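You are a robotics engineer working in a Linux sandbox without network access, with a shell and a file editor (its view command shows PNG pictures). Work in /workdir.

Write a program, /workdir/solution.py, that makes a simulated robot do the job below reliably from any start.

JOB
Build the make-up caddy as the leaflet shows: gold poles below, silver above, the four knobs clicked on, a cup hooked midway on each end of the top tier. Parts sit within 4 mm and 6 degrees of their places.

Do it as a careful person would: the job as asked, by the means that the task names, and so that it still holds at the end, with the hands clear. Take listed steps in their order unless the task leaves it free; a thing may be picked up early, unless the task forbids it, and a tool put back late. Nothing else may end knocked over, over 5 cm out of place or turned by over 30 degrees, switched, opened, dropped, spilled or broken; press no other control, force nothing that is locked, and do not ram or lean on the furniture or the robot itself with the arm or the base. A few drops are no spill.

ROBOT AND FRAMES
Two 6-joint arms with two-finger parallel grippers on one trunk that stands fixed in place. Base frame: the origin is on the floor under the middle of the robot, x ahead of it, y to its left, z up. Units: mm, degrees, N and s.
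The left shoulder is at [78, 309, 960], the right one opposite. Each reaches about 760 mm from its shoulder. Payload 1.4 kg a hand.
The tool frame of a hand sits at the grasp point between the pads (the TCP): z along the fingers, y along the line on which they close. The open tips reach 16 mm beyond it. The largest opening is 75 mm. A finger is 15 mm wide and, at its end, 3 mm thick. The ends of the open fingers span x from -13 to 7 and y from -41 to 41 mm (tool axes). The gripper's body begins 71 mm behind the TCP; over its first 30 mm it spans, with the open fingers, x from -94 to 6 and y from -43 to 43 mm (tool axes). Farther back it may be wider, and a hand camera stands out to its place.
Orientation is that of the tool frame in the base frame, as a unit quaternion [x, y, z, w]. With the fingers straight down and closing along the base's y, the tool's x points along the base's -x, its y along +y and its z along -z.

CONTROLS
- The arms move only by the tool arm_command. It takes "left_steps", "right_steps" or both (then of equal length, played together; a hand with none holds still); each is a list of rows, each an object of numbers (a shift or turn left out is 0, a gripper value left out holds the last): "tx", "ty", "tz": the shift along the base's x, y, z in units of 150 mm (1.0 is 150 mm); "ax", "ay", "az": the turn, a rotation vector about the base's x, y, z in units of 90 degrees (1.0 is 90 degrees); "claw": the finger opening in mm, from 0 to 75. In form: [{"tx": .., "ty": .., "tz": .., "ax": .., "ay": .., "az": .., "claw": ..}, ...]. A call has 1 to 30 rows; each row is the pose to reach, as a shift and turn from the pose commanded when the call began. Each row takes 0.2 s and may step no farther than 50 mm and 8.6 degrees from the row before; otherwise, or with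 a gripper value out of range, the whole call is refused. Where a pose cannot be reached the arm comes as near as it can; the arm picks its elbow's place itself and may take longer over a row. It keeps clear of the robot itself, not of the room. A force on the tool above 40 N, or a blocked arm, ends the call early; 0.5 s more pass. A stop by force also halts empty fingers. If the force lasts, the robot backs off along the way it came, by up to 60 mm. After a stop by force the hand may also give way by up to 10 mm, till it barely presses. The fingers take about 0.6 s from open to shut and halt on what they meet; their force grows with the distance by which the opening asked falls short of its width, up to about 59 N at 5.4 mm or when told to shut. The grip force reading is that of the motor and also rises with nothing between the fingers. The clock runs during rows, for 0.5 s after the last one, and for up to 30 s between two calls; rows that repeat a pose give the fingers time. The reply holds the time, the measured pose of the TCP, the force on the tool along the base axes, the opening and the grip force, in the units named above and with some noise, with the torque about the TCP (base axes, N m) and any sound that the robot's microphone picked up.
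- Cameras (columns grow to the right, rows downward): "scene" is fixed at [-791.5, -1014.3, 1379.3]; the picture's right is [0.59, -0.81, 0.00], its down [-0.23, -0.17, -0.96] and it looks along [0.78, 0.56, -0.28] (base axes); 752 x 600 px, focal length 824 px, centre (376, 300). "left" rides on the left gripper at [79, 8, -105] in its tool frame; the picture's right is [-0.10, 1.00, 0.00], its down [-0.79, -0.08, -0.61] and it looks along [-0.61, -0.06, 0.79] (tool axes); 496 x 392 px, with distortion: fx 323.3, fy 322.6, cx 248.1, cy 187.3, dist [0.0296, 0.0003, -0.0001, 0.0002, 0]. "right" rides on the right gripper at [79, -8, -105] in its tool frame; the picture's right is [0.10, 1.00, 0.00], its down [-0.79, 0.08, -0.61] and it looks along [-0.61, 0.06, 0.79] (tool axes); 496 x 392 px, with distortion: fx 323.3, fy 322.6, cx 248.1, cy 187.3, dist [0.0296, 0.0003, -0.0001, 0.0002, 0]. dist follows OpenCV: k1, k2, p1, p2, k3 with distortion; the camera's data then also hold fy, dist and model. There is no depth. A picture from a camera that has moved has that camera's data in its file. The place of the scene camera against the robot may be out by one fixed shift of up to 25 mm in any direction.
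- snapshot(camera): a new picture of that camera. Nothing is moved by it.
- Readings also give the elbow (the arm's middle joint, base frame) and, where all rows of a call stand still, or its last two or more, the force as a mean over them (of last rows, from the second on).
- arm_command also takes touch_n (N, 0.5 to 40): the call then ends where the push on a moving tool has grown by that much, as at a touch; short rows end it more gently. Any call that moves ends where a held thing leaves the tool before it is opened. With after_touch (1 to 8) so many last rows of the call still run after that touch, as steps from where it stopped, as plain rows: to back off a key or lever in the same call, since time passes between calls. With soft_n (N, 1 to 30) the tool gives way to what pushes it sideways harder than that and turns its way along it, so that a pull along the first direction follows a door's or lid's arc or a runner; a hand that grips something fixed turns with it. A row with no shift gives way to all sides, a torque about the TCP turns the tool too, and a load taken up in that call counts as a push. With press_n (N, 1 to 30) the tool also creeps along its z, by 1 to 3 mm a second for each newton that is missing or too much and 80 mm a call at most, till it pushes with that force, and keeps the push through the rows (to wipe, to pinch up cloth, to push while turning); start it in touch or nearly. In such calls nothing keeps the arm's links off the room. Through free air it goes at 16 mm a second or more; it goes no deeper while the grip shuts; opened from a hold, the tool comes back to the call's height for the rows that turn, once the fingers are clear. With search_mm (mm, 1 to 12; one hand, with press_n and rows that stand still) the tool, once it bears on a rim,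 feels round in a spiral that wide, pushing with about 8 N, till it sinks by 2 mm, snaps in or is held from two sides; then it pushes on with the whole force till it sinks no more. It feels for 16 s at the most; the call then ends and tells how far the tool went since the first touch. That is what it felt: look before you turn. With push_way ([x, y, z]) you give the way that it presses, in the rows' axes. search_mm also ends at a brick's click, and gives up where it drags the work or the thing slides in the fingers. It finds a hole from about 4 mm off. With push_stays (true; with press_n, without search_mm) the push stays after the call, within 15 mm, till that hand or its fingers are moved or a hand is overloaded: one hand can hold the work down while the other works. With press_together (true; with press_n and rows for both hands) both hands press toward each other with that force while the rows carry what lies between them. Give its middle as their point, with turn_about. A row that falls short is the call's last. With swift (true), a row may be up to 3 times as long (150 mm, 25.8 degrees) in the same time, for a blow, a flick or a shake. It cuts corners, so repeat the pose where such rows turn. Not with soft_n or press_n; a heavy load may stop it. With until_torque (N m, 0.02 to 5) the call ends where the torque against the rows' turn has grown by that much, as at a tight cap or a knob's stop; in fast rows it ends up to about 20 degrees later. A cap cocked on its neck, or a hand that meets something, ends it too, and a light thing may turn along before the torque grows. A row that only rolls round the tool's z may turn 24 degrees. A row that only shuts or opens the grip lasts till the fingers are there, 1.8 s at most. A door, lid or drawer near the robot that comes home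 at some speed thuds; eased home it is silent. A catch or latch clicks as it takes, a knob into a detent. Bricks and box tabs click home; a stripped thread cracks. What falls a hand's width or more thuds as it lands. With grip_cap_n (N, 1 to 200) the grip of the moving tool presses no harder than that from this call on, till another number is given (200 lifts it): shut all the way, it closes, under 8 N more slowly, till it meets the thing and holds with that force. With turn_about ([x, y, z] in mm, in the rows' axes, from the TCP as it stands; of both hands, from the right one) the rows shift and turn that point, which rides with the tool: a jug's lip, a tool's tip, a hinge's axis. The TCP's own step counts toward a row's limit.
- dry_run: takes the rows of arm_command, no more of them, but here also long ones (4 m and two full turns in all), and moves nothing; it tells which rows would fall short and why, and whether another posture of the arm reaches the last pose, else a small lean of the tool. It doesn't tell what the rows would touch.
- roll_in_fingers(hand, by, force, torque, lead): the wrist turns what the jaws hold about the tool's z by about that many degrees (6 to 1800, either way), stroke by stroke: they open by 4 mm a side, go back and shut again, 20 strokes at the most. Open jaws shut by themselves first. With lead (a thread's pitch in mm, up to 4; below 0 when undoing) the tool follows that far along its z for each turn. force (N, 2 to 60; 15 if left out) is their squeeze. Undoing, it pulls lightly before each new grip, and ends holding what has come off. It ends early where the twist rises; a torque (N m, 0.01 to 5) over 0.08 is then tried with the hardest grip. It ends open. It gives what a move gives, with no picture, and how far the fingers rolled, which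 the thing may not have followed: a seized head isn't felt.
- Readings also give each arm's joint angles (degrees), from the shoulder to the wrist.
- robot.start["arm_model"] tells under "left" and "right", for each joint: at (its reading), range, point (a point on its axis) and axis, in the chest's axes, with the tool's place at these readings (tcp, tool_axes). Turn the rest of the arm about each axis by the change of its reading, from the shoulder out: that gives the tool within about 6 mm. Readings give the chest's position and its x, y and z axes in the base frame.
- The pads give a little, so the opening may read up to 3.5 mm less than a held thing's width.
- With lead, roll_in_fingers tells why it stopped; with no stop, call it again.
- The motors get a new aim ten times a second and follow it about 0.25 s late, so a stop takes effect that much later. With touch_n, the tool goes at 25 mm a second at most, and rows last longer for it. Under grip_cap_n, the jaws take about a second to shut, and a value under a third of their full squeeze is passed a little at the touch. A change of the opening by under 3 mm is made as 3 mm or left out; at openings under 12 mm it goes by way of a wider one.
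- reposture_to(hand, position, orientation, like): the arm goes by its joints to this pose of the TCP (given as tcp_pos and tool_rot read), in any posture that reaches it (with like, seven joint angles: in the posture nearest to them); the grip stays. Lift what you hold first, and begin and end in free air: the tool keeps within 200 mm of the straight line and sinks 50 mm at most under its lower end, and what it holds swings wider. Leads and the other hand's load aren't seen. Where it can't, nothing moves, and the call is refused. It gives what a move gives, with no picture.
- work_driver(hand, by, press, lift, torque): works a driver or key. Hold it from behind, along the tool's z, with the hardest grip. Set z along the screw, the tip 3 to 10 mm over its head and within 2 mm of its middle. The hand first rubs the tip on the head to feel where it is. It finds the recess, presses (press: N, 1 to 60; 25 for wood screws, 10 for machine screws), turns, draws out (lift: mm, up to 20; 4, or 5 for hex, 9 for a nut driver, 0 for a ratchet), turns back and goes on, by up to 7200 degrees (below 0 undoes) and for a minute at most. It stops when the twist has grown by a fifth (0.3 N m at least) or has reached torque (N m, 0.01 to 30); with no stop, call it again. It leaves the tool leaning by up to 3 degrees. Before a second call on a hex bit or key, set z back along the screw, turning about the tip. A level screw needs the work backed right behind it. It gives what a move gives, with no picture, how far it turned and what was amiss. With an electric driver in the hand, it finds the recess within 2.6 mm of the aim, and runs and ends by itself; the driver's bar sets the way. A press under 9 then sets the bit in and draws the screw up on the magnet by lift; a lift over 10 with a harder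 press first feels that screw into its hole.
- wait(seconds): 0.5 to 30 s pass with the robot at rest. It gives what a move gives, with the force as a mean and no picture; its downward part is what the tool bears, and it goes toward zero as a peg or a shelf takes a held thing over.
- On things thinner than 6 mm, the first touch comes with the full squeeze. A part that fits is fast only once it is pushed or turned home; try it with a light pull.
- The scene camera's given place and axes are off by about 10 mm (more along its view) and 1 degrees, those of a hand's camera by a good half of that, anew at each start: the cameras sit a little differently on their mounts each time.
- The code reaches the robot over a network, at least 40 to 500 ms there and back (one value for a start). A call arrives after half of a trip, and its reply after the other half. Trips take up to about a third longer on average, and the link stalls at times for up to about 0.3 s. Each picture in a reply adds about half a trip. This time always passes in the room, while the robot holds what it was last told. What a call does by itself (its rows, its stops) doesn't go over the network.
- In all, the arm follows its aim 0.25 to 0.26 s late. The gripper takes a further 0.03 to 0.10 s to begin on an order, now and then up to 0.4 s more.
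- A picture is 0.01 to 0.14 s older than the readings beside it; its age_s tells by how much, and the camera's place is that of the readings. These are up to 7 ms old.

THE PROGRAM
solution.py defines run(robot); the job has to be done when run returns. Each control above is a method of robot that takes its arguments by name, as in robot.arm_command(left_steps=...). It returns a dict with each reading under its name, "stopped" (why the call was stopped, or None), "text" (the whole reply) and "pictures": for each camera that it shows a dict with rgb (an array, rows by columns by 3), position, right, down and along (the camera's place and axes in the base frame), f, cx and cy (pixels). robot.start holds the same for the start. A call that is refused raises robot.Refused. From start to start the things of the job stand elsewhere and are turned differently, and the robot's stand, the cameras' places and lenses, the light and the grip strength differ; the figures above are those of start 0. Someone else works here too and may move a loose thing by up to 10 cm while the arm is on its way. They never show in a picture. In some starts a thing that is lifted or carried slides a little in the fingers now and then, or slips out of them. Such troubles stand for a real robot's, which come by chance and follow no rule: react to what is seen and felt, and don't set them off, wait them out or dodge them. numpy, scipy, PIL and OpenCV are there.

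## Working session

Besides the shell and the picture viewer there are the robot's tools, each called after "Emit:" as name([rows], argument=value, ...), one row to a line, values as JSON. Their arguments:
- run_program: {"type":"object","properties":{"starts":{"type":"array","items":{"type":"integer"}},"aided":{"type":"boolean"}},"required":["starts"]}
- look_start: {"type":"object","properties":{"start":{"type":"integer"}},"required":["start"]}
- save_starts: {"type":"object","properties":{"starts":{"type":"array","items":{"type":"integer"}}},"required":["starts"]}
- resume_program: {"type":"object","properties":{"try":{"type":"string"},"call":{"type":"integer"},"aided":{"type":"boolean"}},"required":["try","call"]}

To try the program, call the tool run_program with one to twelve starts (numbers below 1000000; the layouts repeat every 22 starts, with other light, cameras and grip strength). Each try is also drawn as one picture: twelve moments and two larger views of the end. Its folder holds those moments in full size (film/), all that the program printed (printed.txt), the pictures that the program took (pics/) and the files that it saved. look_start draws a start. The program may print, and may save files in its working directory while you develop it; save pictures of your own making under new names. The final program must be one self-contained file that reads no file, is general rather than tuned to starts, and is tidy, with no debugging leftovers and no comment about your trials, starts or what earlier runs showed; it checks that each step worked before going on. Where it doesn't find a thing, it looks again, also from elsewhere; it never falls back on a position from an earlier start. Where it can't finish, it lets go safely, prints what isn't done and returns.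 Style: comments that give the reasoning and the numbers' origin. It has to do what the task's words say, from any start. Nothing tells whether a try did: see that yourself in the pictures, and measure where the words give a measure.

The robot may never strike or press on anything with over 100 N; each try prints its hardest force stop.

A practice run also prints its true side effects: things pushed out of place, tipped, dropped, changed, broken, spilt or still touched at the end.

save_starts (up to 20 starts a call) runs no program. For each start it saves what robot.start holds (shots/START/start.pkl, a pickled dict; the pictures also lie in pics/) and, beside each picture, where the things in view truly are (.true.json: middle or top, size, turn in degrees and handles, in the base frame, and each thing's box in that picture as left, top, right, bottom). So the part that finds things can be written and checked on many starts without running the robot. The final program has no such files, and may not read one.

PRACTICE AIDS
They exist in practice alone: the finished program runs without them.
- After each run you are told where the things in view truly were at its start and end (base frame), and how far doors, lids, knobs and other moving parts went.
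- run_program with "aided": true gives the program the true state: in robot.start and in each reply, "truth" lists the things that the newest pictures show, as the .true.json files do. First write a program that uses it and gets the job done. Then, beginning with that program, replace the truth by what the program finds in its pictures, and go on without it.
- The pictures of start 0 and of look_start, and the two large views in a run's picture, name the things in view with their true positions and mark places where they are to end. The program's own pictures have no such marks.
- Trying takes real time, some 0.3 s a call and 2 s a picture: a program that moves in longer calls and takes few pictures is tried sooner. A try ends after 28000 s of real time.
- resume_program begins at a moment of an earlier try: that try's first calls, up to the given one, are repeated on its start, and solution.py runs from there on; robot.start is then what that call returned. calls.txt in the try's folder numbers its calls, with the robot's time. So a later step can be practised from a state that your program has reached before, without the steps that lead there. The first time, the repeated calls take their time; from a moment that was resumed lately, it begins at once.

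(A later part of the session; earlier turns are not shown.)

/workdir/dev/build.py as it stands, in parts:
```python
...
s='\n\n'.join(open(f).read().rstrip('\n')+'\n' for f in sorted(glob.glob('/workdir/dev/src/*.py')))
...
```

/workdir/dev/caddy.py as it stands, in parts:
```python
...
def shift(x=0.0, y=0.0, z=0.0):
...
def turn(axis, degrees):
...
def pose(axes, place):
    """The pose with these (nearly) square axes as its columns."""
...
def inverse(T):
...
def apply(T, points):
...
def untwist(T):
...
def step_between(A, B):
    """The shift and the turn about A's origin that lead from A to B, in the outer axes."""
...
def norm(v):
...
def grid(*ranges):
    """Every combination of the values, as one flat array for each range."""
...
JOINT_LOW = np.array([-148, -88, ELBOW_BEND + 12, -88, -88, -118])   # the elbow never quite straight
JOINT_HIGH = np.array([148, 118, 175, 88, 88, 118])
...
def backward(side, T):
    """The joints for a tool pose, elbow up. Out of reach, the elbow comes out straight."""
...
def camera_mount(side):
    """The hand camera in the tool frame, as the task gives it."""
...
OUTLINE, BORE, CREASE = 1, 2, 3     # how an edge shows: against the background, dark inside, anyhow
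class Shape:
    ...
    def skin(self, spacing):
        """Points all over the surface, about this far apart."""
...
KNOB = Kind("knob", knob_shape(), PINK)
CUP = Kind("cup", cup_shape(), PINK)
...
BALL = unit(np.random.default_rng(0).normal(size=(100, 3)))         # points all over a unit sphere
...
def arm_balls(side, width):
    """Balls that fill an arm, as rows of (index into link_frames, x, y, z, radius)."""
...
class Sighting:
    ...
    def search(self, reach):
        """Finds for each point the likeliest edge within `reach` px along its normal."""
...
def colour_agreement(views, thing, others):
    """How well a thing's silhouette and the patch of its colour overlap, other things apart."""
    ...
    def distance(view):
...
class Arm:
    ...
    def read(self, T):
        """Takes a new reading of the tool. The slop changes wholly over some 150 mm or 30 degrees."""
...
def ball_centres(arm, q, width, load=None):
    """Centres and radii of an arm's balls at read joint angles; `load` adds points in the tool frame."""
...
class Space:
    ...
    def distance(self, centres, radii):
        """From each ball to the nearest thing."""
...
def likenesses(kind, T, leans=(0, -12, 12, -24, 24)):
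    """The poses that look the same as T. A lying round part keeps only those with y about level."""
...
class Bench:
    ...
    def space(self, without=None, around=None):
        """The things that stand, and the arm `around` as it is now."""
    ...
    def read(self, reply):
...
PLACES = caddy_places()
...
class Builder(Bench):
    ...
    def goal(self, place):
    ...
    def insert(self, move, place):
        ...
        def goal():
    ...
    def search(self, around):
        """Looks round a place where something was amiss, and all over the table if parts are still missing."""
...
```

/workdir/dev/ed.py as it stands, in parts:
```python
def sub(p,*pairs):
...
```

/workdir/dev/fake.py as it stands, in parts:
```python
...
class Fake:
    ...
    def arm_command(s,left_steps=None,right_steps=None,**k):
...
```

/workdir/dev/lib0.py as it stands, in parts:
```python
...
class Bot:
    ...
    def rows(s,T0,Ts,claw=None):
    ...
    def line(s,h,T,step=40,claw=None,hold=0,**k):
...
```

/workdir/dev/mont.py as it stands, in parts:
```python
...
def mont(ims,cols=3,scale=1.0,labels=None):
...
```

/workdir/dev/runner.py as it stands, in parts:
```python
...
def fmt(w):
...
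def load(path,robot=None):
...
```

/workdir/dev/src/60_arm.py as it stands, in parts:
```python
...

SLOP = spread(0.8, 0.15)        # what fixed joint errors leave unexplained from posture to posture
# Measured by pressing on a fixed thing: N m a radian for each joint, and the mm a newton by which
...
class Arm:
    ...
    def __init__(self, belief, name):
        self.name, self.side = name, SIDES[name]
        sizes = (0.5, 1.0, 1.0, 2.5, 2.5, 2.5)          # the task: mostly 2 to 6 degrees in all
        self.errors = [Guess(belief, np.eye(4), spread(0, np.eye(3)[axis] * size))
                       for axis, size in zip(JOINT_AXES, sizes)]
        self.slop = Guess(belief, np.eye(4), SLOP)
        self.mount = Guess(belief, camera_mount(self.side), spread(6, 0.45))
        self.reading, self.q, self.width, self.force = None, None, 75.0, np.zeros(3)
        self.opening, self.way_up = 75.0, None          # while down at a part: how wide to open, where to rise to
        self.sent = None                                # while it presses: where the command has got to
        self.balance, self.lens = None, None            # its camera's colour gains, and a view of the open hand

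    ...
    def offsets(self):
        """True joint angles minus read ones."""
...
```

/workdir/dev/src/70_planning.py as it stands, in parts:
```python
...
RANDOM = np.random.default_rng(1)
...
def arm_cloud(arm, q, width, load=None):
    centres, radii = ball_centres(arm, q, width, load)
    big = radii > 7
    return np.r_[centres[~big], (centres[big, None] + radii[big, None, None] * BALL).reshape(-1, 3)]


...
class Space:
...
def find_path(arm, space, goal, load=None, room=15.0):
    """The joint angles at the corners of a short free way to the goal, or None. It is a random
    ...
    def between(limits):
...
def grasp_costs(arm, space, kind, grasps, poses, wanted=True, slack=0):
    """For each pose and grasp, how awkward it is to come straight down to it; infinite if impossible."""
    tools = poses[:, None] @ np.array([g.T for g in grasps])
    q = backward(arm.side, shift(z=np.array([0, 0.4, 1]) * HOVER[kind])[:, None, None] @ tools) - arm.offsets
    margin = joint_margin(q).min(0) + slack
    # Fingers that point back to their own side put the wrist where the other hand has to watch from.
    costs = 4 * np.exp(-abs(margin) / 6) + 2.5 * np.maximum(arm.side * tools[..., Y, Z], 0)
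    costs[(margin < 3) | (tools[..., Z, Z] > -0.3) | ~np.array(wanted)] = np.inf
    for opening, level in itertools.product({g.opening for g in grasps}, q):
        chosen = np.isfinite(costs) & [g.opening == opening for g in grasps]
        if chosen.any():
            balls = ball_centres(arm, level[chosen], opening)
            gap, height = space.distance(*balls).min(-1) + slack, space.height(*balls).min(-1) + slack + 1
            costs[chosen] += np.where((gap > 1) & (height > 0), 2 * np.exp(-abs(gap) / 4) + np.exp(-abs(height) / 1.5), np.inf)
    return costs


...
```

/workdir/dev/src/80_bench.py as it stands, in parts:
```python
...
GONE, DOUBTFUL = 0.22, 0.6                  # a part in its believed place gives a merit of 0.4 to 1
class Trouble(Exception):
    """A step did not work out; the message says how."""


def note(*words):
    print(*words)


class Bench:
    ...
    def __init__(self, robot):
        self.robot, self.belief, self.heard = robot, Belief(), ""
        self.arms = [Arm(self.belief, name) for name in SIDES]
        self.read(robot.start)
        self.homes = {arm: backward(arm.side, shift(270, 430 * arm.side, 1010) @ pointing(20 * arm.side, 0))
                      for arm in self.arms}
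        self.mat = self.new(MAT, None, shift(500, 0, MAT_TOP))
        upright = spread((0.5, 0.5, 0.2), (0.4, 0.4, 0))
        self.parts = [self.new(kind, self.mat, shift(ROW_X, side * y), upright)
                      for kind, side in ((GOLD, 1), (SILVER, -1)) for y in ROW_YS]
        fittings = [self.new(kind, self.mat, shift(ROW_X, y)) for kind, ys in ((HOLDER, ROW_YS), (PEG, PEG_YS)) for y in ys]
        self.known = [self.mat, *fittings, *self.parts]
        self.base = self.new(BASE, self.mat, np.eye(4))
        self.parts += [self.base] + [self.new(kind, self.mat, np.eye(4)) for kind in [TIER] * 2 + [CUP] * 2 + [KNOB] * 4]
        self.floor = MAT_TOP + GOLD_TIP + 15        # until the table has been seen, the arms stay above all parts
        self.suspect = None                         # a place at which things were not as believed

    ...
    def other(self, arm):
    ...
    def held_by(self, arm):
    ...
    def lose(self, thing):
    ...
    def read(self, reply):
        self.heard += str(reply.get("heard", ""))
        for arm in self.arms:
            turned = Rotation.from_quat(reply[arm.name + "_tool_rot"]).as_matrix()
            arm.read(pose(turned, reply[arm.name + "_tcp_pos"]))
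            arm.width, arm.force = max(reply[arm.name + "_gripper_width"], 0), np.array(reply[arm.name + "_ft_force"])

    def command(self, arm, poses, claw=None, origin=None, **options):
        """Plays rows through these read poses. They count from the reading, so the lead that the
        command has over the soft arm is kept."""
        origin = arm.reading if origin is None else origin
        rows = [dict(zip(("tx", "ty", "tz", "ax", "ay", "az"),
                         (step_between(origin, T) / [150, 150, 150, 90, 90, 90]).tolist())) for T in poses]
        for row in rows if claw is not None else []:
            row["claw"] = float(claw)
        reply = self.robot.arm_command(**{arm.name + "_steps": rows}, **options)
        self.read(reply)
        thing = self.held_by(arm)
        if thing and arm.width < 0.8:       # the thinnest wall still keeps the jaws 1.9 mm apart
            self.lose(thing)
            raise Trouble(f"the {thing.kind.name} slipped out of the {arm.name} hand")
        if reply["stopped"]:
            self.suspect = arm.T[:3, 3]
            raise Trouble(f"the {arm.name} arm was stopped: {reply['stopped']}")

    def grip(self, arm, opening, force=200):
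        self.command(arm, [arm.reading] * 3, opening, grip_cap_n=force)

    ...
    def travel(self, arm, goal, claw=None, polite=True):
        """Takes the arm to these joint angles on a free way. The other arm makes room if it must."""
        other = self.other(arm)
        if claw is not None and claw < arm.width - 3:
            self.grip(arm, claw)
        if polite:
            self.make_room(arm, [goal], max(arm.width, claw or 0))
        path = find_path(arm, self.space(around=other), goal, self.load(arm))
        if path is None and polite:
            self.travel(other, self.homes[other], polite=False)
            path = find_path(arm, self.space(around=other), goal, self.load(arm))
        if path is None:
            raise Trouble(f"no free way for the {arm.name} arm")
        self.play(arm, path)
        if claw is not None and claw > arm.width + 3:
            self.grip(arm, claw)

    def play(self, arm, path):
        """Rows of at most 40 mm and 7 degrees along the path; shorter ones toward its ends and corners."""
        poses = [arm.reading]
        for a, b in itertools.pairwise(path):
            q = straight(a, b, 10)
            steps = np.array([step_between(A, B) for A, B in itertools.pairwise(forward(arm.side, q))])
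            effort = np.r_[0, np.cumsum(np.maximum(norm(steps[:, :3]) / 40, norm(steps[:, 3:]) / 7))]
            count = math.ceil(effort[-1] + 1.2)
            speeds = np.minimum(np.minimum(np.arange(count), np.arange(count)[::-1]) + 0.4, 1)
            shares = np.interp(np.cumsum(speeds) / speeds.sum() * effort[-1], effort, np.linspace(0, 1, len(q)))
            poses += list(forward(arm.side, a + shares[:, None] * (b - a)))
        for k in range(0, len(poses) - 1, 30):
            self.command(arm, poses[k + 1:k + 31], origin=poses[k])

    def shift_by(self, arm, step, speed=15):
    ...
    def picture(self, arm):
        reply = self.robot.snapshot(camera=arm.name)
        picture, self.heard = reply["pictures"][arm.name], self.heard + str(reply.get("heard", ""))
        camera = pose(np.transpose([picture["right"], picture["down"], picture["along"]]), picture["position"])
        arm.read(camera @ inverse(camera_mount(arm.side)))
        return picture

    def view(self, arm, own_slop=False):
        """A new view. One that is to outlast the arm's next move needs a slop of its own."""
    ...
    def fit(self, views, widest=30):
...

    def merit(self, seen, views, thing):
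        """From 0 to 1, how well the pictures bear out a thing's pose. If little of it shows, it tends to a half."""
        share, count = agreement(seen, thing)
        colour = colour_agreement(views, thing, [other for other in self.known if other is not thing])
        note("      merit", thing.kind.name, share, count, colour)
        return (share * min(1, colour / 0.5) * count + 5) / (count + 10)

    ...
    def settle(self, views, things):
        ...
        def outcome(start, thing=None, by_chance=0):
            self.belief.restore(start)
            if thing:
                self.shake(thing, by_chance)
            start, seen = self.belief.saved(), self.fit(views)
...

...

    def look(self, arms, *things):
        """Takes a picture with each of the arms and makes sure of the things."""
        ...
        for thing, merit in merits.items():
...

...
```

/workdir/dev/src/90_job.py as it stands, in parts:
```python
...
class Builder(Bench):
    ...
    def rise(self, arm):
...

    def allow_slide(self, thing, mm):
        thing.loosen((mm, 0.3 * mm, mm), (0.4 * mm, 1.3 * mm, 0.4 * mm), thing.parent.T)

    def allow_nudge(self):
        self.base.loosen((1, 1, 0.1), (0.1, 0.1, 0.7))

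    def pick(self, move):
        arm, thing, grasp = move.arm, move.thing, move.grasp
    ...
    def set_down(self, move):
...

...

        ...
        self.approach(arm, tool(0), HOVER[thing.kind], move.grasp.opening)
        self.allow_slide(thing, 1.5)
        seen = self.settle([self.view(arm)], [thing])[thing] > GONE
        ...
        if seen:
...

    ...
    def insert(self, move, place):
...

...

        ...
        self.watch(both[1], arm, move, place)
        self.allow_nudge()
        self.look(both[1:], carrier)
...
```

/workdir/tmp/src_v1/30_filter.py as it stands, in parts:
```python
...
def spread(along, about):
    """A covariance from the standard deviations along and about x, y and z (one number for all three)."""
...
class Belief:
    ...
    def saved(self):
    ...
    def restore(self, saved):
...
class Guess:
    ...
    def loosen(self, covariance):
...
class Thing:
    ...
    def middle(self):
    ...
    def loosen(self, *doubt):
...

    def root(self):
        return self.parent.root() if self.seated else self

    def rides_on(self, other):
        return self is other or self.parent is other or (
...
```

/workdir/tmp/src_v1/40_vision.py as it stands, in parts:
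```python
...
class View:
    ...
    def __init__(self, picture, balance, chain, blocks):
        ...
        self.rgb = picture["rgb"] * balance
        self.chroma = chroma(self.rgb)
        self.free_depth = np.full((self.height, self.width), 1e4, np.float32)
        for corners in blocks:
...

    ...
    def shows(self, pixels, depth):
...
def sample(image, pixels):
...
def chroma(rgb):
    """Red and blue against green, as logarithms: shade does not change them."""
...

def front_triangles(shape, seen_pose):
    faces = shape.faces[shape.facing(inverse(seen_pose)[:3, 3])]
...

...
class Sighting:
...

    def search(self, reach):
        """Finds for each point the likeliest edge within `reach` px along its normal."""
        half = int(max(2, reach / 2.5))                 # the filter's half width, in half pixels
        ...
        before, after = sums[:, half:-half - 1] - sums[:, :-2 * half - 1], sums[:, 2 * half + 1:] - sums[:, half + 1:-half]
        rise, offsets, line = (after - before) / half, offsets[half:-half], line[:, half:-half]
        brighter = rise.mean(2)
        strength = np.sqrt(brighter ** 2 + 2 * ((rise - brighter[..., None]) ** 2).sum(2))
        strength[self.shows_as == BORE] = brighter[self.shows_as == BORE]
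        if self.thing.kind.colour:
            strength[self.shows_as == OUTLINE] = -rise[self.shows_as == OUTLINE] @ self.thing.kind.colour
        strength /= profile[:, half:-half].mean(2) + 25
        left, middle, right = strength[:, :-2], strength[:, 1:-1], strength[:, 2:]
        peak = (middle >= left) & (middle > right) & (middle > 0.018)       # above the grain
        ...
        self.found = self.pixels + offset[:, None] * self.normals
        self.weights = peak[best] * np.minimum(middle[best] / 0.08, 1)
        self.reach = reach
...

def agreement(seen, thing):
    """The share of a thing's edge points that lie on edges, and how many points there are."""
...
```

```bash
cd /workdir/dev; cat > t20.py <<'E'
from runner import *
from caddy import *
import glob,re
for n in (1,3,8,11,12,16,18):
    d=f'/workdir/runs/011_start{n}'; L=open(d+'/log.txt').read().split('\n')
    for i,l in enumerate(L):
        if 'shifted in the f' in l and int(l.split()[0])<1000:
            call=int(l.split()[0]); b=load(glob.glob(d+f'/ck/*_{call+1}.pkl')[0]); th=[t for t in b.parts if t.parent in b.arms][0]; arm=th.parent
            name=l.split('TROUBLE ')[1].split(' the')[0]
            prev=[x[:75] for x in L[max(0,i-25):i] if re.search(' (held|hover|direct|detour|eased) ',x)][-3:]
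            print(n,call,name,prev)
            if 'knob' not in name: print('   grasp',untwist(inverse(th.guess.T))); continue
            sp=b.space(without=th); poses=likenesses(KNOB,b.goal(PLACES[name])); tools=poses@inverse(th.guess.T); rows=[]
            for T in tools:
                q=backward(arm.side,shift(z=np.array([0,.4,1])*45)@T)-arm.offsets; ce,r=ball_centres(arm,q,arm.opening); D=sp.distance(ce,r)
                m=np.minimum(q-JOINT_LOW,JOINT_HIGH-q).min(0); rows.append((min(m.min(),D.min()+2),m.min(),m.argmin(),D.min(),arm_balls(arm.side,arm.opening)[D.min(0).argmin()],np.degrees(np.arccos(-T[Z,Z]))))
            print('   ',fmt(max(rows,key=lambda r:r[0])))
E
python3 t20.py
```

```text
1 830 knob 2 ['825 1103  direct (0.23) left']
    (8.48 51.01 4 6.48 [6.0 4.9 18.9 14.5 1.5] 74.10)
3 76 base ['62 141  detour 1.48 right [493.3 -274.0 760.7]', '76 165   held [4.4 0.0 -10.6 -1.5 -9.6 0.8] 18.90']
   grasp [  1.31  -0.24  26.9    0.52 105.61  -1.89]
8 853 knob 3 ['847 896   held [1.0 0.3 -1.2 -1.9 0.6 3.6] 19.20']
    (9.42 47.46 4 7.42 [6.0 4.9 18.9 14.5 1.5] 72.94)
8 875 knob 3 ['854 907  detour 0.70 right [461.1 -223.7 759.6]', '865 926  direct (0.65) right', '875 936   held [-0.2 0.3 -1.4 0.0 1.3 -0.2] 19.20']
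    (10.04 50.02 4 8.04 [6.0 4.9 18.9 14.5 1.5] 73.25)
8 954 knob 4 ['934 1003   held [2.5 0.0 0.8 -0.1 -2.9 0.1] 19.20', '944 1014  direct (0.39) right', '954 1024   held [1.0 0.4 0.7 0.4 0.8 -1.1] 19.20']
    (10.83 43.29 2 8.83 [6.0 4.9 -18.9 14.5 1.5] 72.73)
8 981 knob 4 ['966 1035  direct (0.43) right', '976 1044   held [0.6 0.2 -2.1 0.3 -0.2 0.4] 19.20']
    (10.71 31.43 4 8.71 [6.0 4.9 -18.9 14.5 1.5] 72.79)
11 63 base ['48 106  detour 6.45 left [527.0 201.7 761.2]', '61 123   held [-0.1 -0.3 -1.0 0.4 0.4 0.0] 19.30']
   grasp [  -5.16   -2.09   29.26 -158.14   12.49  -57.52]
11 642 knob 3 ['628 1032   eased [0.8 -0.6 -0.0 0.3 -0.3 -0.0] [0.5 -0.6 -1.2] True snap', '633 1035  direct (5.97 inf) right', '642 1053   held [-0.2 0.1 -0.5 -0.4 -1.0 -0.2] 19.30']
    (4.14 5.37 3 2.14 [6.0 -10.1 19.2 11.0 1.7] 72.69)
11 727 knob 4 ['722 1202   held [2.7 -0.1 -2.0 0.7 -1.6 -1.0] 19.10']
    (9.83 29.41 2 7.83 [6.0 4.9 -18.9 14.5 1.5] 74.42)
12 563 knob 2 ['558 782   held [0.8 0.1 0.5 0.1 0.8 -0.1] 19.10']
    (10.94 19.46 4 8.94 [6.0 4.9 -18.9 14.5 1.5] 75.57)
12 642 knob 3 ['638 916   eased [0.4 1.2 14.7 0.4 -0.0 -0.0] [0.7 1.6 3.6] False ']
    (11.16 37.60 4 9.16 [6.0 4.9 18.9 14.5 1.5] 73.79)
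16 865 knob 1 ['853 1310  direct (2.43 0.65 inf) right', '865 1355   held [-0.7 0.4 1.4 -0.0 3.9 -0.4] 19.10']
    (10.54 37.77 2 8.54 [6.0 4.9 -18.9 14.5 1.5] 75.52)
18 723 knob 1 ['708 964  direct (0.38 1.86 2.06 0.63) left', '718 980   held [2.1 -0.0 -0.9 -0.2 -1.3 0.5] 19.10']
    (10.24 10.24 2 8.56 [6.0 4.9 18.9 14.5 1.5] 73.76)
18 807 knob 2 ['792 1086  direct (1.87 2.04 0.63) left', '802 1107   held [2.2 0.1 -0.5 -0.8 -0.3 2.1] 19.10']
    (9.48 45.62 2 7.48 [6.0 4.9 18.9 14.5 1.5] 73.18)
18 852 knob 2 ['830 1144   held [-0.3 0.1 0.6 -0.1 -0.8 0.4] 19.10', '835 1152   hover [-2.8 0.6 1.5 -0.3 0.6 0.4]', '849 1166   eased [2.0 -0.5 8.4 -0.4 -0.4 0.0] [-0.2 0.1 -0.2] False ']
    (8.05 45.35 2 6.05 [6.0 4.9 18.9 14.5 1.5] 73.46)
```

```bash
cd /workdir; awk '($1>=108 && $1<=150)' runs/011_start1/log.txt | grep -v "merit" | cut -c1-130 | head -60; cat runs/011_start1/truth.log | head -4 | sed 's/| gold[^|]*//g; s/| silver[^|]*//g' | cut -c1-400
```

```text
109 215   push [-0.3 -0.1 -4.2 -0.1 0.4 -0.0] 798.08 [0.5 0.4 -2.1] 0.84 
110 216   push [-0.4 0.0 -3.5 -0.0 -0.1 -0.1] 794.18 [-2.0 -2.5 0.7] 2.38 
110 216   down [-0.3 -0.1 -0.9 -0.0 -0.1 -0.1] [-2.0 -2.5 0.7]
114 221     look ((base 0.97))
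114 221   rests [-0.4 -0.5 -0.2 -0.1 0.2 -0.4]
115 221 done base cpu 35.73
115 221 == gold pole 1
115 221 prepare cup [326.9 -218.8 774.5] False 0.31
115 221 prepare cup [413.9 -334.9 775.0] False 0.22
115 221 prepare knob [461.2 225.2 762.6] False 0.06
115 221 prepare knob [619.6 -178.7 755.7] False 0.22
115 221 prepare knob [270.6 -353.6 757.3] False 1.92
115 221 prepare knob [687.2 -19.4 751.4] False inf
115 221  detour 3.81 right [397.5 -178.2 759.8]
118 229     look ((knob 0.75))
118 229   pick knob [2.7 -0.6 0.1 -0.0 -0.1 -0.6]
121 231     refit knob 0.25 0.57
121 231     look ((knob 0.57))
121 231   pick knob [8.7 2.0 0.8 -0.0 0.6 2.8]
121 231 TROUBLE gold pole 1 the knob has moved
122 231 done gold pole 1 cpu 37.64
124 236 == gold pole 1
124 236 prepare cup [327.0 -218.8 774.5] False 0.31
124 236 prepare cup [414.0 -334.9 774.9] False 0.22
124 236 prepare knob [461.2 225.3 762.5] False 0.06
124 236 prepare knob [619.7 -178.6 755.7] False 0.22
124 236 prepare knob [270.7 -353.6 757.3] False 1.92
124 236 prepare knob [696.5 -16.8 752.1] False inf
124 236  detour 6.51 right [397.1 -185.7 759.7]
126 238     look ((knob 0.66))
126 238   pick knob [-5.0 -2.8 0.3 0.3 0.8 1.8]
129 241     refit knob 0.56 0.70
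129 241     look ((knob 0.70))
129 241   pick knob [1.2 1.0 0.8 0.2 -0.6 -4.2]
132 245   at [-0.7 -1.0 -0.6 -0.1 0.2 0.2] [-0.9 -0.1 0.4]
133 246   width 19.10 34
133 246 TROUBLE gold pole 1 the grip missed the knob
134 246 done gold pole 1 cpu 38.97
150 270     refit knob 0.17 0.68
150 270   review tier 0.86 None
150 270   review knob 0.68 None
150 270 == gold pole 1
150 270 prepare cup [327.2 -219.0 774.3] False 0.31
150 270 prepare cup [414.1 -335.2 774.8] False 0.22
150 270 prepare knob [461.7 224.9 762.2] False 0.06
150 270 prepare knob [620.0 -179.1 755.5] False 0.25
150 270 prepare knob [270.7 -353.8 757.1] False 1.90
150 270 prepare knob [678.7 -18.1 751.4] False inf
150 270  detour 4.81 right [392.0 -178.7 759.5]
115 base | base [430 -22 775] y-92 t0 | tier [587 155 767] y92 t0 | tier [529 -348 767] y-92 t0 | cup [328 -216 776] y-154 t0 | cup [415 -330 776] y18 t0 | knob [685 -12 755] y51 t83 | knob [456 230 764] y154 t83 | knob [620 -172 758] y7 t110
122 gold pole 1 | base [430 -22 775] y-92 t0 | tier [587 155 767] y92 t0 | tier [529 -348 767] y-92 t0 | cup [328 -216 776] y-154 t0 | cup [415 -330 776] y18 t0 | knob [685 -12 755] y51 t83 | knob [456 230 764] y154 t83 | knob [620 -172 758] y7 t110
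134 gold pole 1 | base [430 -22 775] y-92 t0 | tier [587 155 767] y92 t0 | tier [529 -348 767] y-92 t0 | cup [328 -216 776] y-154 t0 | cup [415 -330 776] y18 t0 | knob [677 -12 755] y81 t86 | knob [456 230 764] y154 t83 | knob [620 -172 758] y7 t110
218 gold pole 1 | base [431 -22 775] y-92 t0 | tier [587 155 767] y92 t0 | tier [529 -348 767] y-92 t0 | cup [327 -216 776] y-155 t0 | cup [415 -330 776] y18 t0 | knob [401 -182 763] y60 t82 | knob [456 230 764] y154 t83 | knob [620 -172 758] y6 t110
```

```bash
cd /workdir; awk '($1>=556 && $1<=660)' runs/011_start1/log.txt | grep -v "merit" | grep -v " look" | cut -c1-110 | head -64
```

```text
558 784   hover [0.0 -0.1 -1.5 -0.3 1.0 0.2]
562 788   gap 12 [-1.3 1.2 26.4 0.3 0.6 0.0] [-0.3 -0.5 -0.7 0.1 0.2 0.0]
566 791   gap 3 [-0.4 -0.6 20.5 -0.4 -0.3 -0.0] [-1.0 -0.6 -0.1 -0.2 -0.1 -0.0]
570 794   gap 3 [-1.7 0.1 16.9 0.4 0.3 0.0] [-1.2 -0.9 -1.0 0.1 0.1 0.0]
574 797   gap 3 [-1.1 -0.6 18.4 -0.1 -0.0 -0.0] [-1.5 -0.9 -0.5 -0.1 -0.0 0.0]
577 801   push [-1.7 0.8 -5.6 0.2 0.1 -0.0] 941.74 [1.0 -0.7 0.4] -0.64 
578 802   push [-0.1 -0.3 -4.0 0.2 0.1 -0.0] 937.69 [0.2 0.6 0.5] 0.29 
579 804   push [0.6 -0.3 -5.1 0.1 -0.0 0.1] 932.57 [-0.2 0.3 1.0] 0.12 
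580 805   push [0.4 0.4 -4.5 -0.1 0.1 0.1] 928.04 [-0.4 -0.9 0.4] 0.52 
581 806   push [-0.3 -0.5 -4.8 -0.0 0.0 0.0] 923.20 [0.2 0.4 -0.2] 0.62 
582 807   push [0.7 0.6 -4.3 -0.0 -0.3 -0.0] 918.89 [-0.1 0.2 0.6] 1.22 
583 808   push [1.1 -1.6 -0.9 -0.7 -0.6 -0.1] 918.00 [-1.3 1.3 1.9] 5.18 
584 809   eased [-0.6 -0.9 -4.4 0.1 -0.1 -0.0] [-0.7 0.3 -0.1] False 
587 811   hover [1.8 -0.1 -0.7 -0.9 1.1 -0.3]
590 813     refit tier 0.58 0.92
590 813   gap 12 [-1.7 0.1 29.0 -0.1 0.3 0.0] [-3.0 -1.4 0.3 -0.3 0.1 0.0]
594 817   gap 3 [0.0 1.1 17.2 0.4 0.3 0.0] [-0.9 -0.6 -0.3 0.1 -0.0 -0.0]
598 820     refit tier 0.48 0.89
598 820   gap 3 [2.3 -1.0 16.9 -0.2 -0.7 -0.0] [1.1 -0.2 -1.6 -0.3 -0.6 -0.0]
602 824   gap 3 [0.5 -0.0 20.5 -0.1 -0.1 -0.0] [-1.1 -1.3 -0.3 -0.2 -0.0 -0.0]
605 828   push [-0.6 -0.8 -4.7 0.1 0.1 -0.2] 941.36 [0.6 0.3 0.5] 0.22 
606 829   push [-0.1 0.1 -5.5 -0.1 -0.1 0.0] 935.86 [1.3 -0.8 -0.3] -0.36 
607 830   push [-0.0 0.5 -4.8 -0.0 -0.0 -0.1] 931.12 [1.0 -1.1 -0.2] -0.18 
608 832   push [0.1 -0.3 -5.4 -0.1 -0.1 -0.0] 925.70 [0.2 -0.8 0.2] -0.69 
609 833   push [-0.4 1.0 -4.8 -0.1 -0.1 0.1] 920.87 [0.4 -0.3 0.2] -0.61 
610 834   push [2.2 -2.1 -2.5 -0.4 -0.4 -0.0] 918.37 [-1.3 2.5 0.4] 1.77 
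611 835   eased [1.9 -2.4 -6.9 -0.4 -0.4 -0.0] [1.0 -1.3 1.6] False 
615 838   hover [-2.0 -0.3 -3.5 -1.6 -0.9 -1.2]
619 841   gap 12 [-1.2 1.6 30.8 -0.2 0.1 0.0] [-1.4 -0.7 0.4 0.0 0.0 -0.0]
623 844   gap 3 [-0.5 2.2 19.3 0.4 0.0 0.0] [-0.6 -1.5 -0.2 0.1 -0.1 -0.0]
627 847   gap 3 [-1.5 1.8 16.4 0.1 0.1 0.0] [-1.5 -0.6 -0.7 0.2 0.1 0.0]
631 850   gap 3 [0.4 0.3 22.1 -0.2 -0.1 -0.0] [-1.7 -1.1 -0.0 -0.0 -0.0 0.0]
633 854   push [-0.5 0.9 -4.1 0.1 -0.2 -0.0] 935.97 [0.3 -0.3 0.5] 0.84 
634 855   push [1.7 -1.6 -1.9 -0.3 -0.5 -0.1] 934.07 [-1.0 0.4 0.9] 3.83 
635 856   push [2.4 -3.3 -0.8 -1.0 -0.9 -0.1] 933.31 [0.1 0.4 4.4] 7.85 
636 857   push [3.2 -4.5 -0.8 -1.1 -0.8 -0.2] 932.64 [-1.5 1.0 4.4] 11.92 
637 858   eased [-0.0 0.8 14.0 -0.2 -0.4 -0.0] [1.8 -1.5 -0.2] False 
638 860 TROUBLE silver pole 4 the silver pole does not go home
639 860 done silver pole 4 cpu 132.76
640 862 == silver pole 4
640 862  direct (0.01) left
640 862   watch 0.06 183 [-86.4 -214.3 127.3]
645 868   hover [0.0 0.1 -2.5 0.2 -0.2 0.1]
649 872   gap 12 [-0.4 -1.4 26.4 0.2 -0.1 -0.0] [-0.5 0.8 -1.6 0.2 0.1 -0.0]
653 875   gap 3 [-1.4 0.5 18.6 0.2 0.3 0.0] [-2.1 -0.7 -0.8 0.1 0.2 0.0]
657 878   gap 3 [-1.0 -0.6 17.6 -0.1 -0.1 0.0] [-1.4 -0.9 -1.0 -0.0 -0.1 -0.0]
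660 880   gap 3 [-0.8 -1.7 19.3 -0.3 -0.1 0.0] [-0.9 -0.9 -0.7 0.0 0.1 0.0]
```

```bash
cd /workdir/runs/011_start1/ov; python3 - <<'E'
import cv2,sys; sys.path.insert(0,'/workdir/dev')
from mont import mont
ims=[cv2.imread('%04d.jpg'%k)[250:680,250:780] for k in (118,121,129)]
a=cv2.imread('0574.jpg'); ims+=[a[200:780,250:780],a[150:730,1200:1730]]
cv2.imwrite('/workdir/tmp/m.png',mont(ims,3,1.0,[118,121,129,574,574]))
E
```

```text
(no output)
```

View /workdir/tmp/m.png

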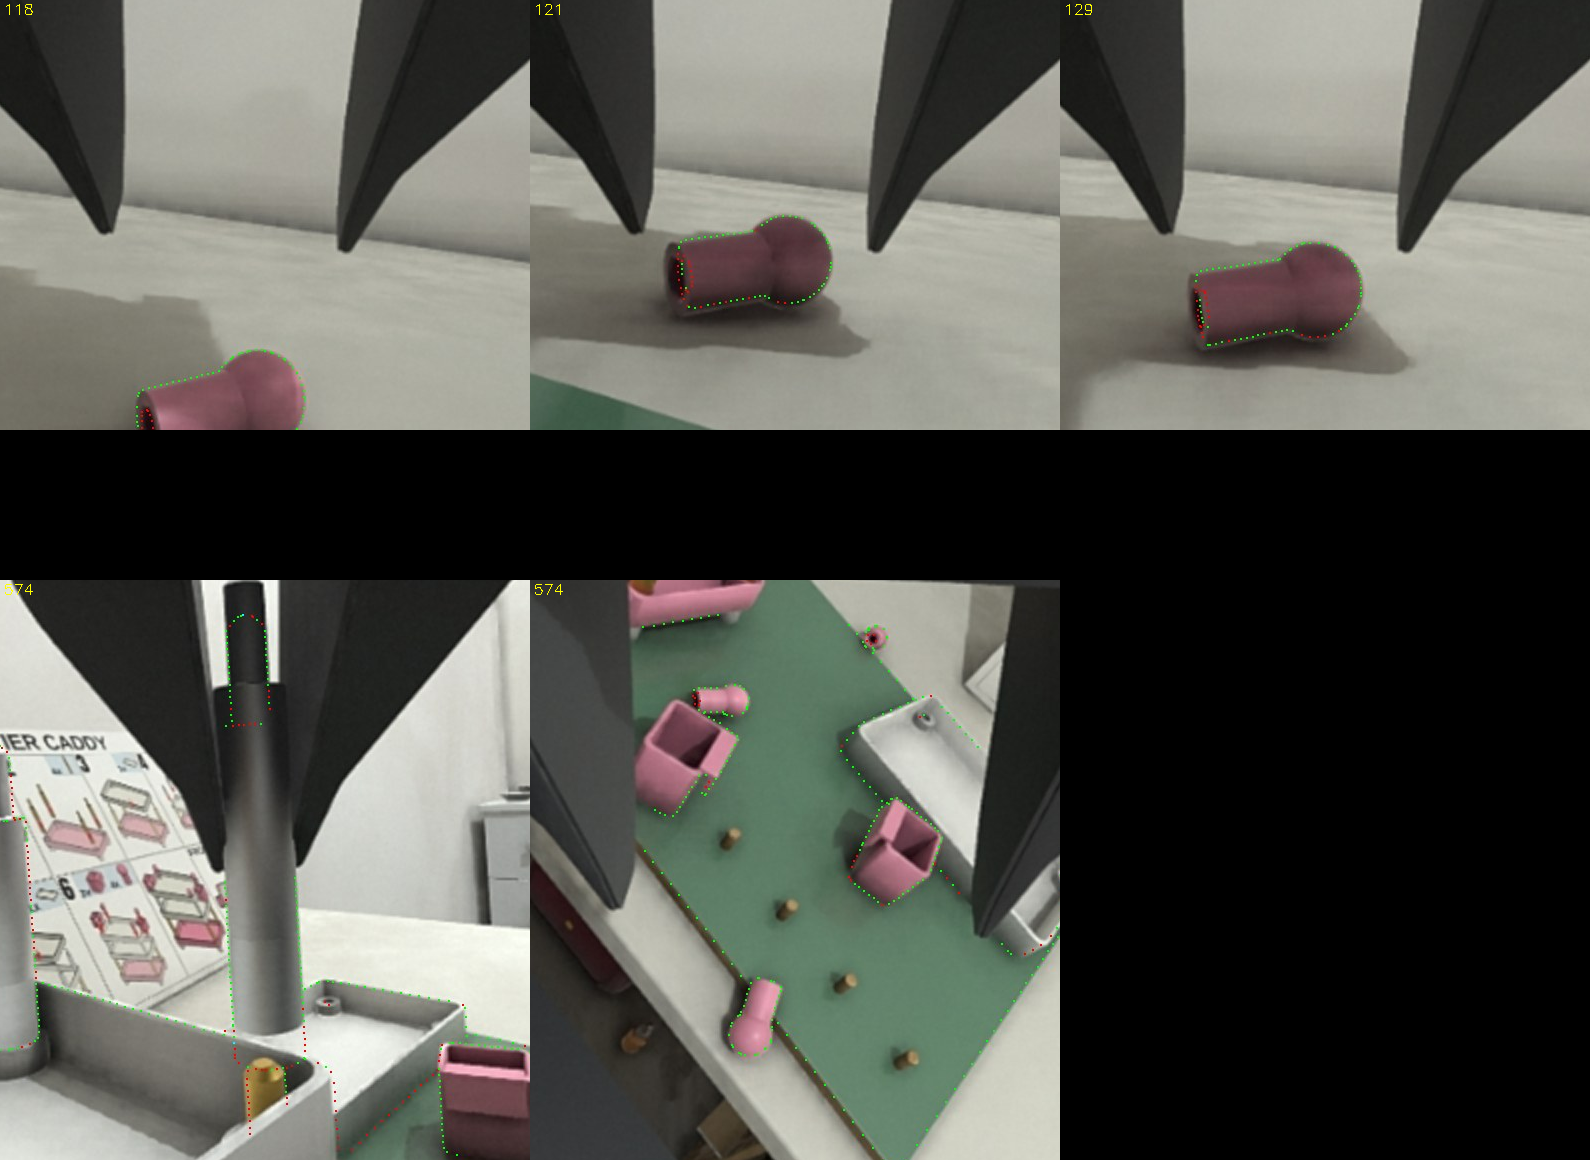

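```bash
cd /workdir; awk '($1<=100)' runs/011_start16/log.txt | grep -E "find|closer|prepare|site|detour|mat " | cut -c1-110 | head -40; head -2 runs/011_start16/truth.log | sed 's/| gold[^|]*//g; s/| silver[^|]*//g' | cut -c1-400; python3 - <<'E'
import pickle,numpy as np
L=pickle.load(open('/workdir/tmp/layouts.pkl','rb'))
for n in range(20):
    print(n,[(t['name'].split()[-1],*[int(v) for v in t['centre']],int(t['yaw'])) for t in L[n] if ('knob' in t['name'] or 'cup' in t['name']) and min(np.hypot(t['centre'][0]-60,t['centre'][1]-s) for s in (300,-300))>600],sum('knob' in t['name'] for t in L[n]),end='; ')
E
```

```text
43 62 mat [447.1 -118.5 753.2 0.0 0.1 -3.8] (0.70 1555) ([-1.7 -0.1 -0.8 -0.8 0.3 -0.2] [-1.6 0.2 -0.5 3.8 -0.
43 62 find base 0.70 [454.4 -145.2 754.2]
43 62 find tier 0.72 [535.8 -420.4 751.8]
43 62 find tier 0.82 [568.5 124.8 753.3]
43 62 find cup 0.69 [407.4 -371.3 754.3]
43 62 find cup 0.72 [425.3 182.1 753.7]
43 62 find knob 0.62 [413.2 -294.7 761.8]
43 62 find knob 0.57 [558.8 -161.8 761.5]
49 91   closer 0.42 [559.4 -162.5 763.1]
49 91 find knob 0.74 [251.8 137.3 752.6]
49 91 find knob 0.45 [695.8 -2.7 752.5]
56 106   closer 0.24 [693.5 -4.8 756.4]
56 106 find knob 0 [415.1 -326.8 757.9]
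56 106 find knob 0.15 [747.2 -487.7 753.2]
56 106 find knob 0.40 [559.9 -160.7 759.5]
64 129   closer 0.42 [559.9 -162.9 762.8]
64 129 find knob 0.05 [752.0 -373.3 747.6]
64 129 site [432.3 -58.8 752.5] 1.87
64 129 prepare cup [408.1 -376.0 775.5] False 0.23
64 129 prepare cup [430.2 182.6 775.4] False 0.34
64 129 prepare knob [412.9 -313.3 763.1] False 0.05
64 129 prepare knob [265.1 123.9 753.9] False 0.45
86 156 prepare cup [407.8 -376.0 775.4] False 0.23
86 156 prepare cup [430.1 182.5 775.7] False 0.35
86 156 prepare knob [412.7 -313.4 763.1] False 0.05
86 156 prepare knob [265.0 124.0 754.4] False 0.42
86 base | base [438 -48 775] y88 t0 | tier [569 142 767] y-83 t0 | tier [552 -405 767] y-81 t0 | cup [426 196 776] y-72 t0 | cup [422 -363 776] y-169 t0 | knob [714 8 755] y-120 t83 | knob [263 132 755] y47 t83 | knob [425 -300 764] y91 t83
124 gold pole 1 | base [438 -48 775] y88 t0 | tier [569 142 767] y-83 t0 | tier [552 -405 767] y-81 t0 | cup [426 196 776] y-72 t0 | cup [422 -363 776] y-169 t0 | knob [714 8 755] y-120 t83 | knob [263 132 755] y47 t83 | knob [425 -300 764] y91 t83
0 [] 3; 1 [('knob', 685, -12, 755, 51)] 3; 2 [] 4; 3 [] 3; 4 [('cup', 699, 53, 776, -55)] 3; 5 [] 3; 6 [('knob', 677, -65, 754, -166)] 3; 7 [] 4; 8 [] 3; 9 [] 3; 10 [] 3; 11 [('knob', 661, 32, 764, 16)] 4; 12 [('cup', 674, 136, 773, 88)] 3; 13 [('knob', 662, 7, 764, -165)] 3; 14 [] 3; 15 [] 3; 16 [('knob', 714, 8, 755, -120)] 3; 17 [] 4; 18 [] 3; 19 [] 3; 
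```

```bash
cd /workdir; cp -r dev/src tmp/src_v2; grep -h -B6 "does not get down" runs/011_start2/log.txt | grep -v merit | cut -c1-120; cd dev; cat > e1.py <<'E'
from ed import *
# ---- vision
sub('40_vision.py',
'''        rise, offsets, line = (after - before) / half, offsets[half:-half], line[:, half:-half]
        brighter = rise.mean(2)
        strength = np.sqrt(brighter ** 2 + 2 * ((rise - brighter[..., None]) ** 2).sum(2))
        strength[self.shows_as == BORE] = brighter[self.shows_as == BORE]
        if self.thing.kind.colour:
            strength[self.shows_as == OUTLINE] = -rise[self.shows_as == OUTLINE] @ self.thing.kind.colour
        strength /= profile[:, half:-half].mean(2) + 25
''','''        offsets, line = offsets[half:-half], line[:, half:-half]
        strength = self.strength((after - before) / half, profile[:, half:-half], self.shows_as)
''',
'''    def search(self, reach):
''','''    def strength(self, rise, level, shows_as):
        """How much the rises in colour along the normals look like the expected edges, as a share of the light."""
        brighter = rise.mean(2)
        strength = np.sqrt(brighter ** 2 + 2 * ((rise - brighter[..., None]) ** 2).sum(2))
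        strength[shows_as == BORE] = brighter[shows_as == BORE]
        if self.thing.kind.colour:
            strength[shows_as == OUTLINE] = -rise[shows_as == OUTLINE] @ self.thing.kind.colour
        return strength / (level.mean(2) + 25)

    def votes(self, motions):
        """For each motion of the thing, how many more of its points then lie near edges than by chance."""
        every = len(self.points) // 40 + 1
        seen = apply(inverse(self.view.T) @ motions @ self.thing.T, self.points[::every]).swapaxes(0, 1)
        pixels, normals = self.view.pixels(seen), self.normals[::every, None]
        before, after = (sample(self.view.soft, pixels + k * normals) for k in (-1.5, 1.5))
        clear = np.clip(self.strength(after - before, (after + before) / 2, self.shows_as[::every]) / CLEAR, 0, 1)
        return every * ((clear - CHANCE) * self.view.shows(pixels, seen[..., Z])).sum(0)

    def search(self, reach):
''',
"np.minimum(middle[best] / 0.08, 1)","np.minimum(middle[best] / CLEAR, 1)",
"        self.chroma = chroma(self.rgb)\n","        self.soft, self.chroma = cv2.GaussianBlur(self.rgb, (0, 0), 0.8), chroma(self.rgb)\n",
'''def front_triangles(shape, seen_pose):''','''CLEAR = 0.08        # a step of this share of the light is a sure edge
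CHANCE = 0.35       # the share of a misplaced outline that still meets some edge


def front_triangles(shape, seen_pose):''')
between('40_vision.py','def agreement(seen, thing):',None,'''def agreement(seen, *things):
    """The share of the things' edge points that lie on edges, and how many points there are."""
    hits = np.concatenate([[]] + [s.hits for s in seen if s.thing in things])
    return hits.sum() / max(len(hits), 1), len(hits)
''')
sub('30_filter.py','''    def root(self):
        return self.parent.root() if self.seated else self
''','''    def root(self):
        """What moves when this thing is pushed. A cup slides along the wall that it hangs on."""
        return self.parent.root() if self.seated and self.kind is not CUP else self
''')
sub('60_arm.py','SLOP = spread(0.8, 0.15)        # what','SLOP = spread((1.5, 1.1, 1.1), 0.25)        # what',
"        self.opening, self.way_up = 75.0","        self.bias = np.zeros(3)                         # its camera's places count from a zero up to 1 mm off\n        self.opening, self.way_up = 75.0")
# ---- planning
sub('70_planning.py','''    centres, radii = ball_centres(arm, q, width, load)
    big = radii > 7
    return np.r_[centres[~big], (centres[big, None] + radii[big, None, None] * BALL).reshape(-1, 3)]
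''','''    """Points round an arm. The robot holds the other one back up to 23 mm before the balls meet; 13 mm
    of that are added here, and every plan keeps at least 13 more."""
    centres, radii = ball_centres(arm, q, width, load)
    big = radii > 7
    return np.r_[centres[~big], (centres[big, None] + (radii[big, None, None] + 13) * BALL).reshape(-1, 3)]
''',
'''    costs[(margin < 3) | (tools[..., Z, Z] > -0.3) | ~np.array(wanted)] = np.inf
''','''    # Nearly level fingers press badly, since the wrist is the softest joint.
    tilt = np.degrees(np.arccos(np.clip(-tools[..., Z, Z], -1, 1)))
    costs += np.maximum(tilt - 60, 0) / 8
    costs[(margin < 3) | (tilt > 72 + 4 * slack) | ~np.array(wanted)] = np.inf
''')
# ---- bench
sub('80_bench.py','''    """A step did not work out; the message says how."""
''','''    """A step did not work out; the message says how. A grave one counts as several failures."""

    def __init__(self, message, weight=1):
        super().__init__(message)
        self.weight = weight
''',
'arm.read(pose(turned, reply[arm.name + "_tcp_pos"]))','arm.read(pose(turned, arm.bias + reply[arm.name + "_tcp_pos"]))',
'''        arm.read(camera @ inverse(camera_mount(arm.side)))
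''','''        tool = camera @ inverse(camera_mount(arm.side))
        arm.bias += 0.3 * np.clip(step_between(arm.reading, tool)[:3], -1.5, 1.5)
        arm.read(tool)
''',
"        self.suspect = None                         # a place","        self.seen = []                              # the sightings of the last look\n        self.suspect = None                         # a place")
between('80_bench.py','    def command(self','    def grip(self','''    def command(self, arm, poses, claw=None, origin=None, **options):
        """Plays rows through these read poses. They count from the reading, so the lead that the
        command has over the soft arm is kept."""
        reply = self.robot.arm_command(**rows_for(arm, poses, claw, origin), **options)
        self.read(reply)
        thing = self.held_by(arm)
        if thing and arm.width < 0.8:       # the thinnest wall still keeps the jaws 1.9 mm apart
            self.lose(thing)
            raise Trouble(f"the {thing.kind.name} slipped out of the {arm.name} hand")
        if reply["stopped"]:
            self.suspect = arm.T[:3, 3]
            raise Trouble(f"the {arm.name} arm was stopped: {reply['stopped']}", 3)
        if "would meet" in reply["text"]:
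            raise Trouble(f"the {arm.name} arm was held back from the robot itself")

''')
sub('80_bench.py','''def note(*words):''','''def rows_for(arm, poses, claw=None, origin=None):
    """The argument of arm_command or dry_run that leads from the origin through the poses."""
    steps = [step_between(arm.reading if origin is None else origin, T) / [150, 150, 150, 90, 90, 90] for T in poses]
    grip = {} if claw is None else {"claw": float(claw)}
    return {arm.name + "_steps": [dict(zip(("tx", "ty", "tz", "ax", "ay", "az"), s.tolist()), **grip) for s in steps]}


def note(*words):''')
between('80_bench.py','        path = find_path(arm, self.space(around=other), goal, self.load(arm))','        if claw is not None and claw > arm.width','''        if not self.find_way(arm, goal):
            if polite:
                self.travel(other, self.homes[other], polite=False)
            if not self.find_way(arm, goal):
                raise Trouble(f"no free way for the {arm.name} arm")
''')
sub('80_bench.py','''    def play(self, arm, path):
        """Rows of at most 40 mm and 7 degrees along the path; shorter ones toward its ends and corners."""
        poses = [arm.reading]
''','''    def find_way(self, arm, goal):
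        """Plans a way and plays it in rows of at most 40 mm and 7 degrees, shorter ones toward its ends
        and corners. Gives whether the arm got there."""
        path, poses = find_path(arm, self.space(around=self.other(arm)), goal, self.load(arm)), [arm.reading]
        if path is None:
            return False
''','''            self.command(arm, poses[k + 1:k + 31], origin=poses[k])
''','''            # An arm that is held back would leave the planned way, so the robot is asked first.
            leg = poses[k + 1:k + 31]
            if "would meet" in self.robot.dry_run(**rows_for(arm, leg, origin=poses[k]))["text"]:
                note("  dry run says no")
                return False
            self.command(arm, leg, origin=poses[k])
            if norm(step_between(arm.reading, leg[-1]) * [1, 1, 1, 3, 3, 3]) > 30:
                note("  fell short", step_between(arm.reading, leg[-1]))
                return False
        return True
''')
between('80_bench.py','    def merit(self','    def look(self','''    def merit(self, views, thing):
        """From 0 to 1, how well the last look bears out a thing's pose. If little of it shows, it tends to a half."""
        share, count = agreement(self.seen, thing)
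        colour = colour_agreement(views, thing, [other for other in self.known if other is not thing])
        note("      merit", thing.kind.name, share, count, colour)
        return (share * min(1, colour / 0.5) * count + 5) / (count + 10)

    def riders(self, mover):
        return [thing for thing in self.known if thing.rides_on(mover)]

    def shake(self, mover, mm):
        """Allows that a thing has slid between the pads, or been nudged on what carries it, by about so much."""
        if mover.parent in self.arms:
            mover.loosen((mm, 0.3 * mm, mm), (0.4 * mm, 1.3 * mm, 0.4 * mm), mover.parent.T)
        else:
            loose = 0.05 if mover in self.standing else 0.4
            mover.loosen((mm, mm, loose * mm), np.array([loose, loose, min(80 / mover.kind.shape.radius, 3)]) * mm)

    def slips(self, mover):
        """Motions by which a thing may have gone astray, and their sizes: along its own axes, and in the
        plane of the pads or of the table. The first is no motion."""
        held, radius = mover.parent in self.arms, mover.kind.shape.radius
        plane = mover.parent.T @ shift(z=8) @ turn(X, 90) if held else shift(*mover.middle)
        along = np.arange(-1, 1, 0.01) * max(radius, 25)
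        x, y = grid(*[np.arange(-14, 15) * (1 if held else 1.7)] * 2)
        u, v, angle = RANDOM.normal(size=(3, 600)) * [[6], [6], [min(600 / radius, 30)]] * RANDOM.uniform(size=(3, 600))
        motions = np.concatenate([shift()[None], mover.T @ shift(*np.kron(np.eye(3), along)) @ inverse(mover.T),
                                  plane @ np.r_[shift(x, y), shift(u, v) @ turn(Z, angle)] @ inverse(plane)])
        corners = apply(mover.T, mover.kind.skin[::len(mover.kind.skin) // 8])
        return motions, norm(apply(motions, corners) - corners).mean(1)

    def reconsider(self, mover, views, prior):
        """The fit follows the nearest edges, which are the wrong ones after a slip or a nudge. So the
        edges vote on many motions, and the winner is fitted too. It stays if it explains clearly more."""
        riders, (motions, sizes) = self.riders(mover), self.slips(mover)
        share, count = agreement(self.seen, *riders)
        margin = 3 + 0.03 * count
        votes = sum(s.votes(motions) for s in self.seen if s.thing in riders) - margin * sizes / 20
        if not count or (share > DOUBTFUL and votes.max() < votes[0] + margin):
            return
        fitted, self.belief.P = self.belief.saved(), prior.copy()
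        mover.guess.T = inverse(mover.parent.T) @ motions[votes.argmax()] @ mover.T
        self.shake(mover, 2 if share > DOUBTFUL else 3)
        seen = self.fit(views)
        new_share, new_count = agreement(seen, *riders)
        better = (new_share - CHANCE) * new_count > (share - CHANCE) * count + margin and new_share > share
        note("    refit" if better else "    kept", mover.kind.name, share, count, new_share, new_count, sizes[votes.argmax()], votes.max() - votes[0])
        if better:
            self.seen = seen
        else:
            self.belief.restore(fitted)

    def settle(self, views, things):
        """Fits all known things to the views, and makes sure of those given. Gives their merits."""
        prior = self.belief.P.copy()
        self.seen = self.fit(views)
        for mover in dict.fromkeys(thing.root() for thing in things):
            self.reconsider(mover, views, prior)
        return {thing: self.merit(views, thing) for thing in things}

''')
sub('80_bench.py',"            loose = 0.05 if mover in self.standing else 0.4\n","            loose = 0.05 if len(self.riders(mover)) > 1 else 0.4        # the caddy stands on its four feet\n")
sub('90_job.py','''    def allow_slide(self, thing, mm):
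        thing.loosen((mm, 0.3 * mm, mm), (0.4 * mm, 1.3 * mm, 0.4 * mm), thing.parent.T)

    def allow_nudge(self):
        self.base.loosen((1, 1, 0.1), (0.1, 0.1, 0.7))

''','','self.allow_slide(','self.shake(','self.allow_nudge()','self.shake(self.base, 1)')
E
python3 e1.py; python3 build.py; grep -n "view.T\b" src/40_vision.py
```

```text
355 477     look ((silver pole 0.80))
355 477   pick silver pole [0.4 -1.5 -0.1 0.1 -0.1 -0.0]
358 480     look ((silver pole 0.81))
358 480   pick silver pole [0.3 -1.1 -0.1 0.1 0.0 -0.0]
361 483   at [-0.0 0.1 -31.8 -0.1 0.1 0.2] [0.3 0.1 0.7]
361 483 TROUBLE silver pole 2 the hand does not get down to the silver pole
131:        seen = apply(inverse(self.view.T) @ motions @ self.thing.T, self.points[::every]).swapaxes(0, 1)
191:    view.T = end_of(view.chain)
192:    order, seen_poses = list(things), inverse(view.T) @ np.array(list(things.values()))
```

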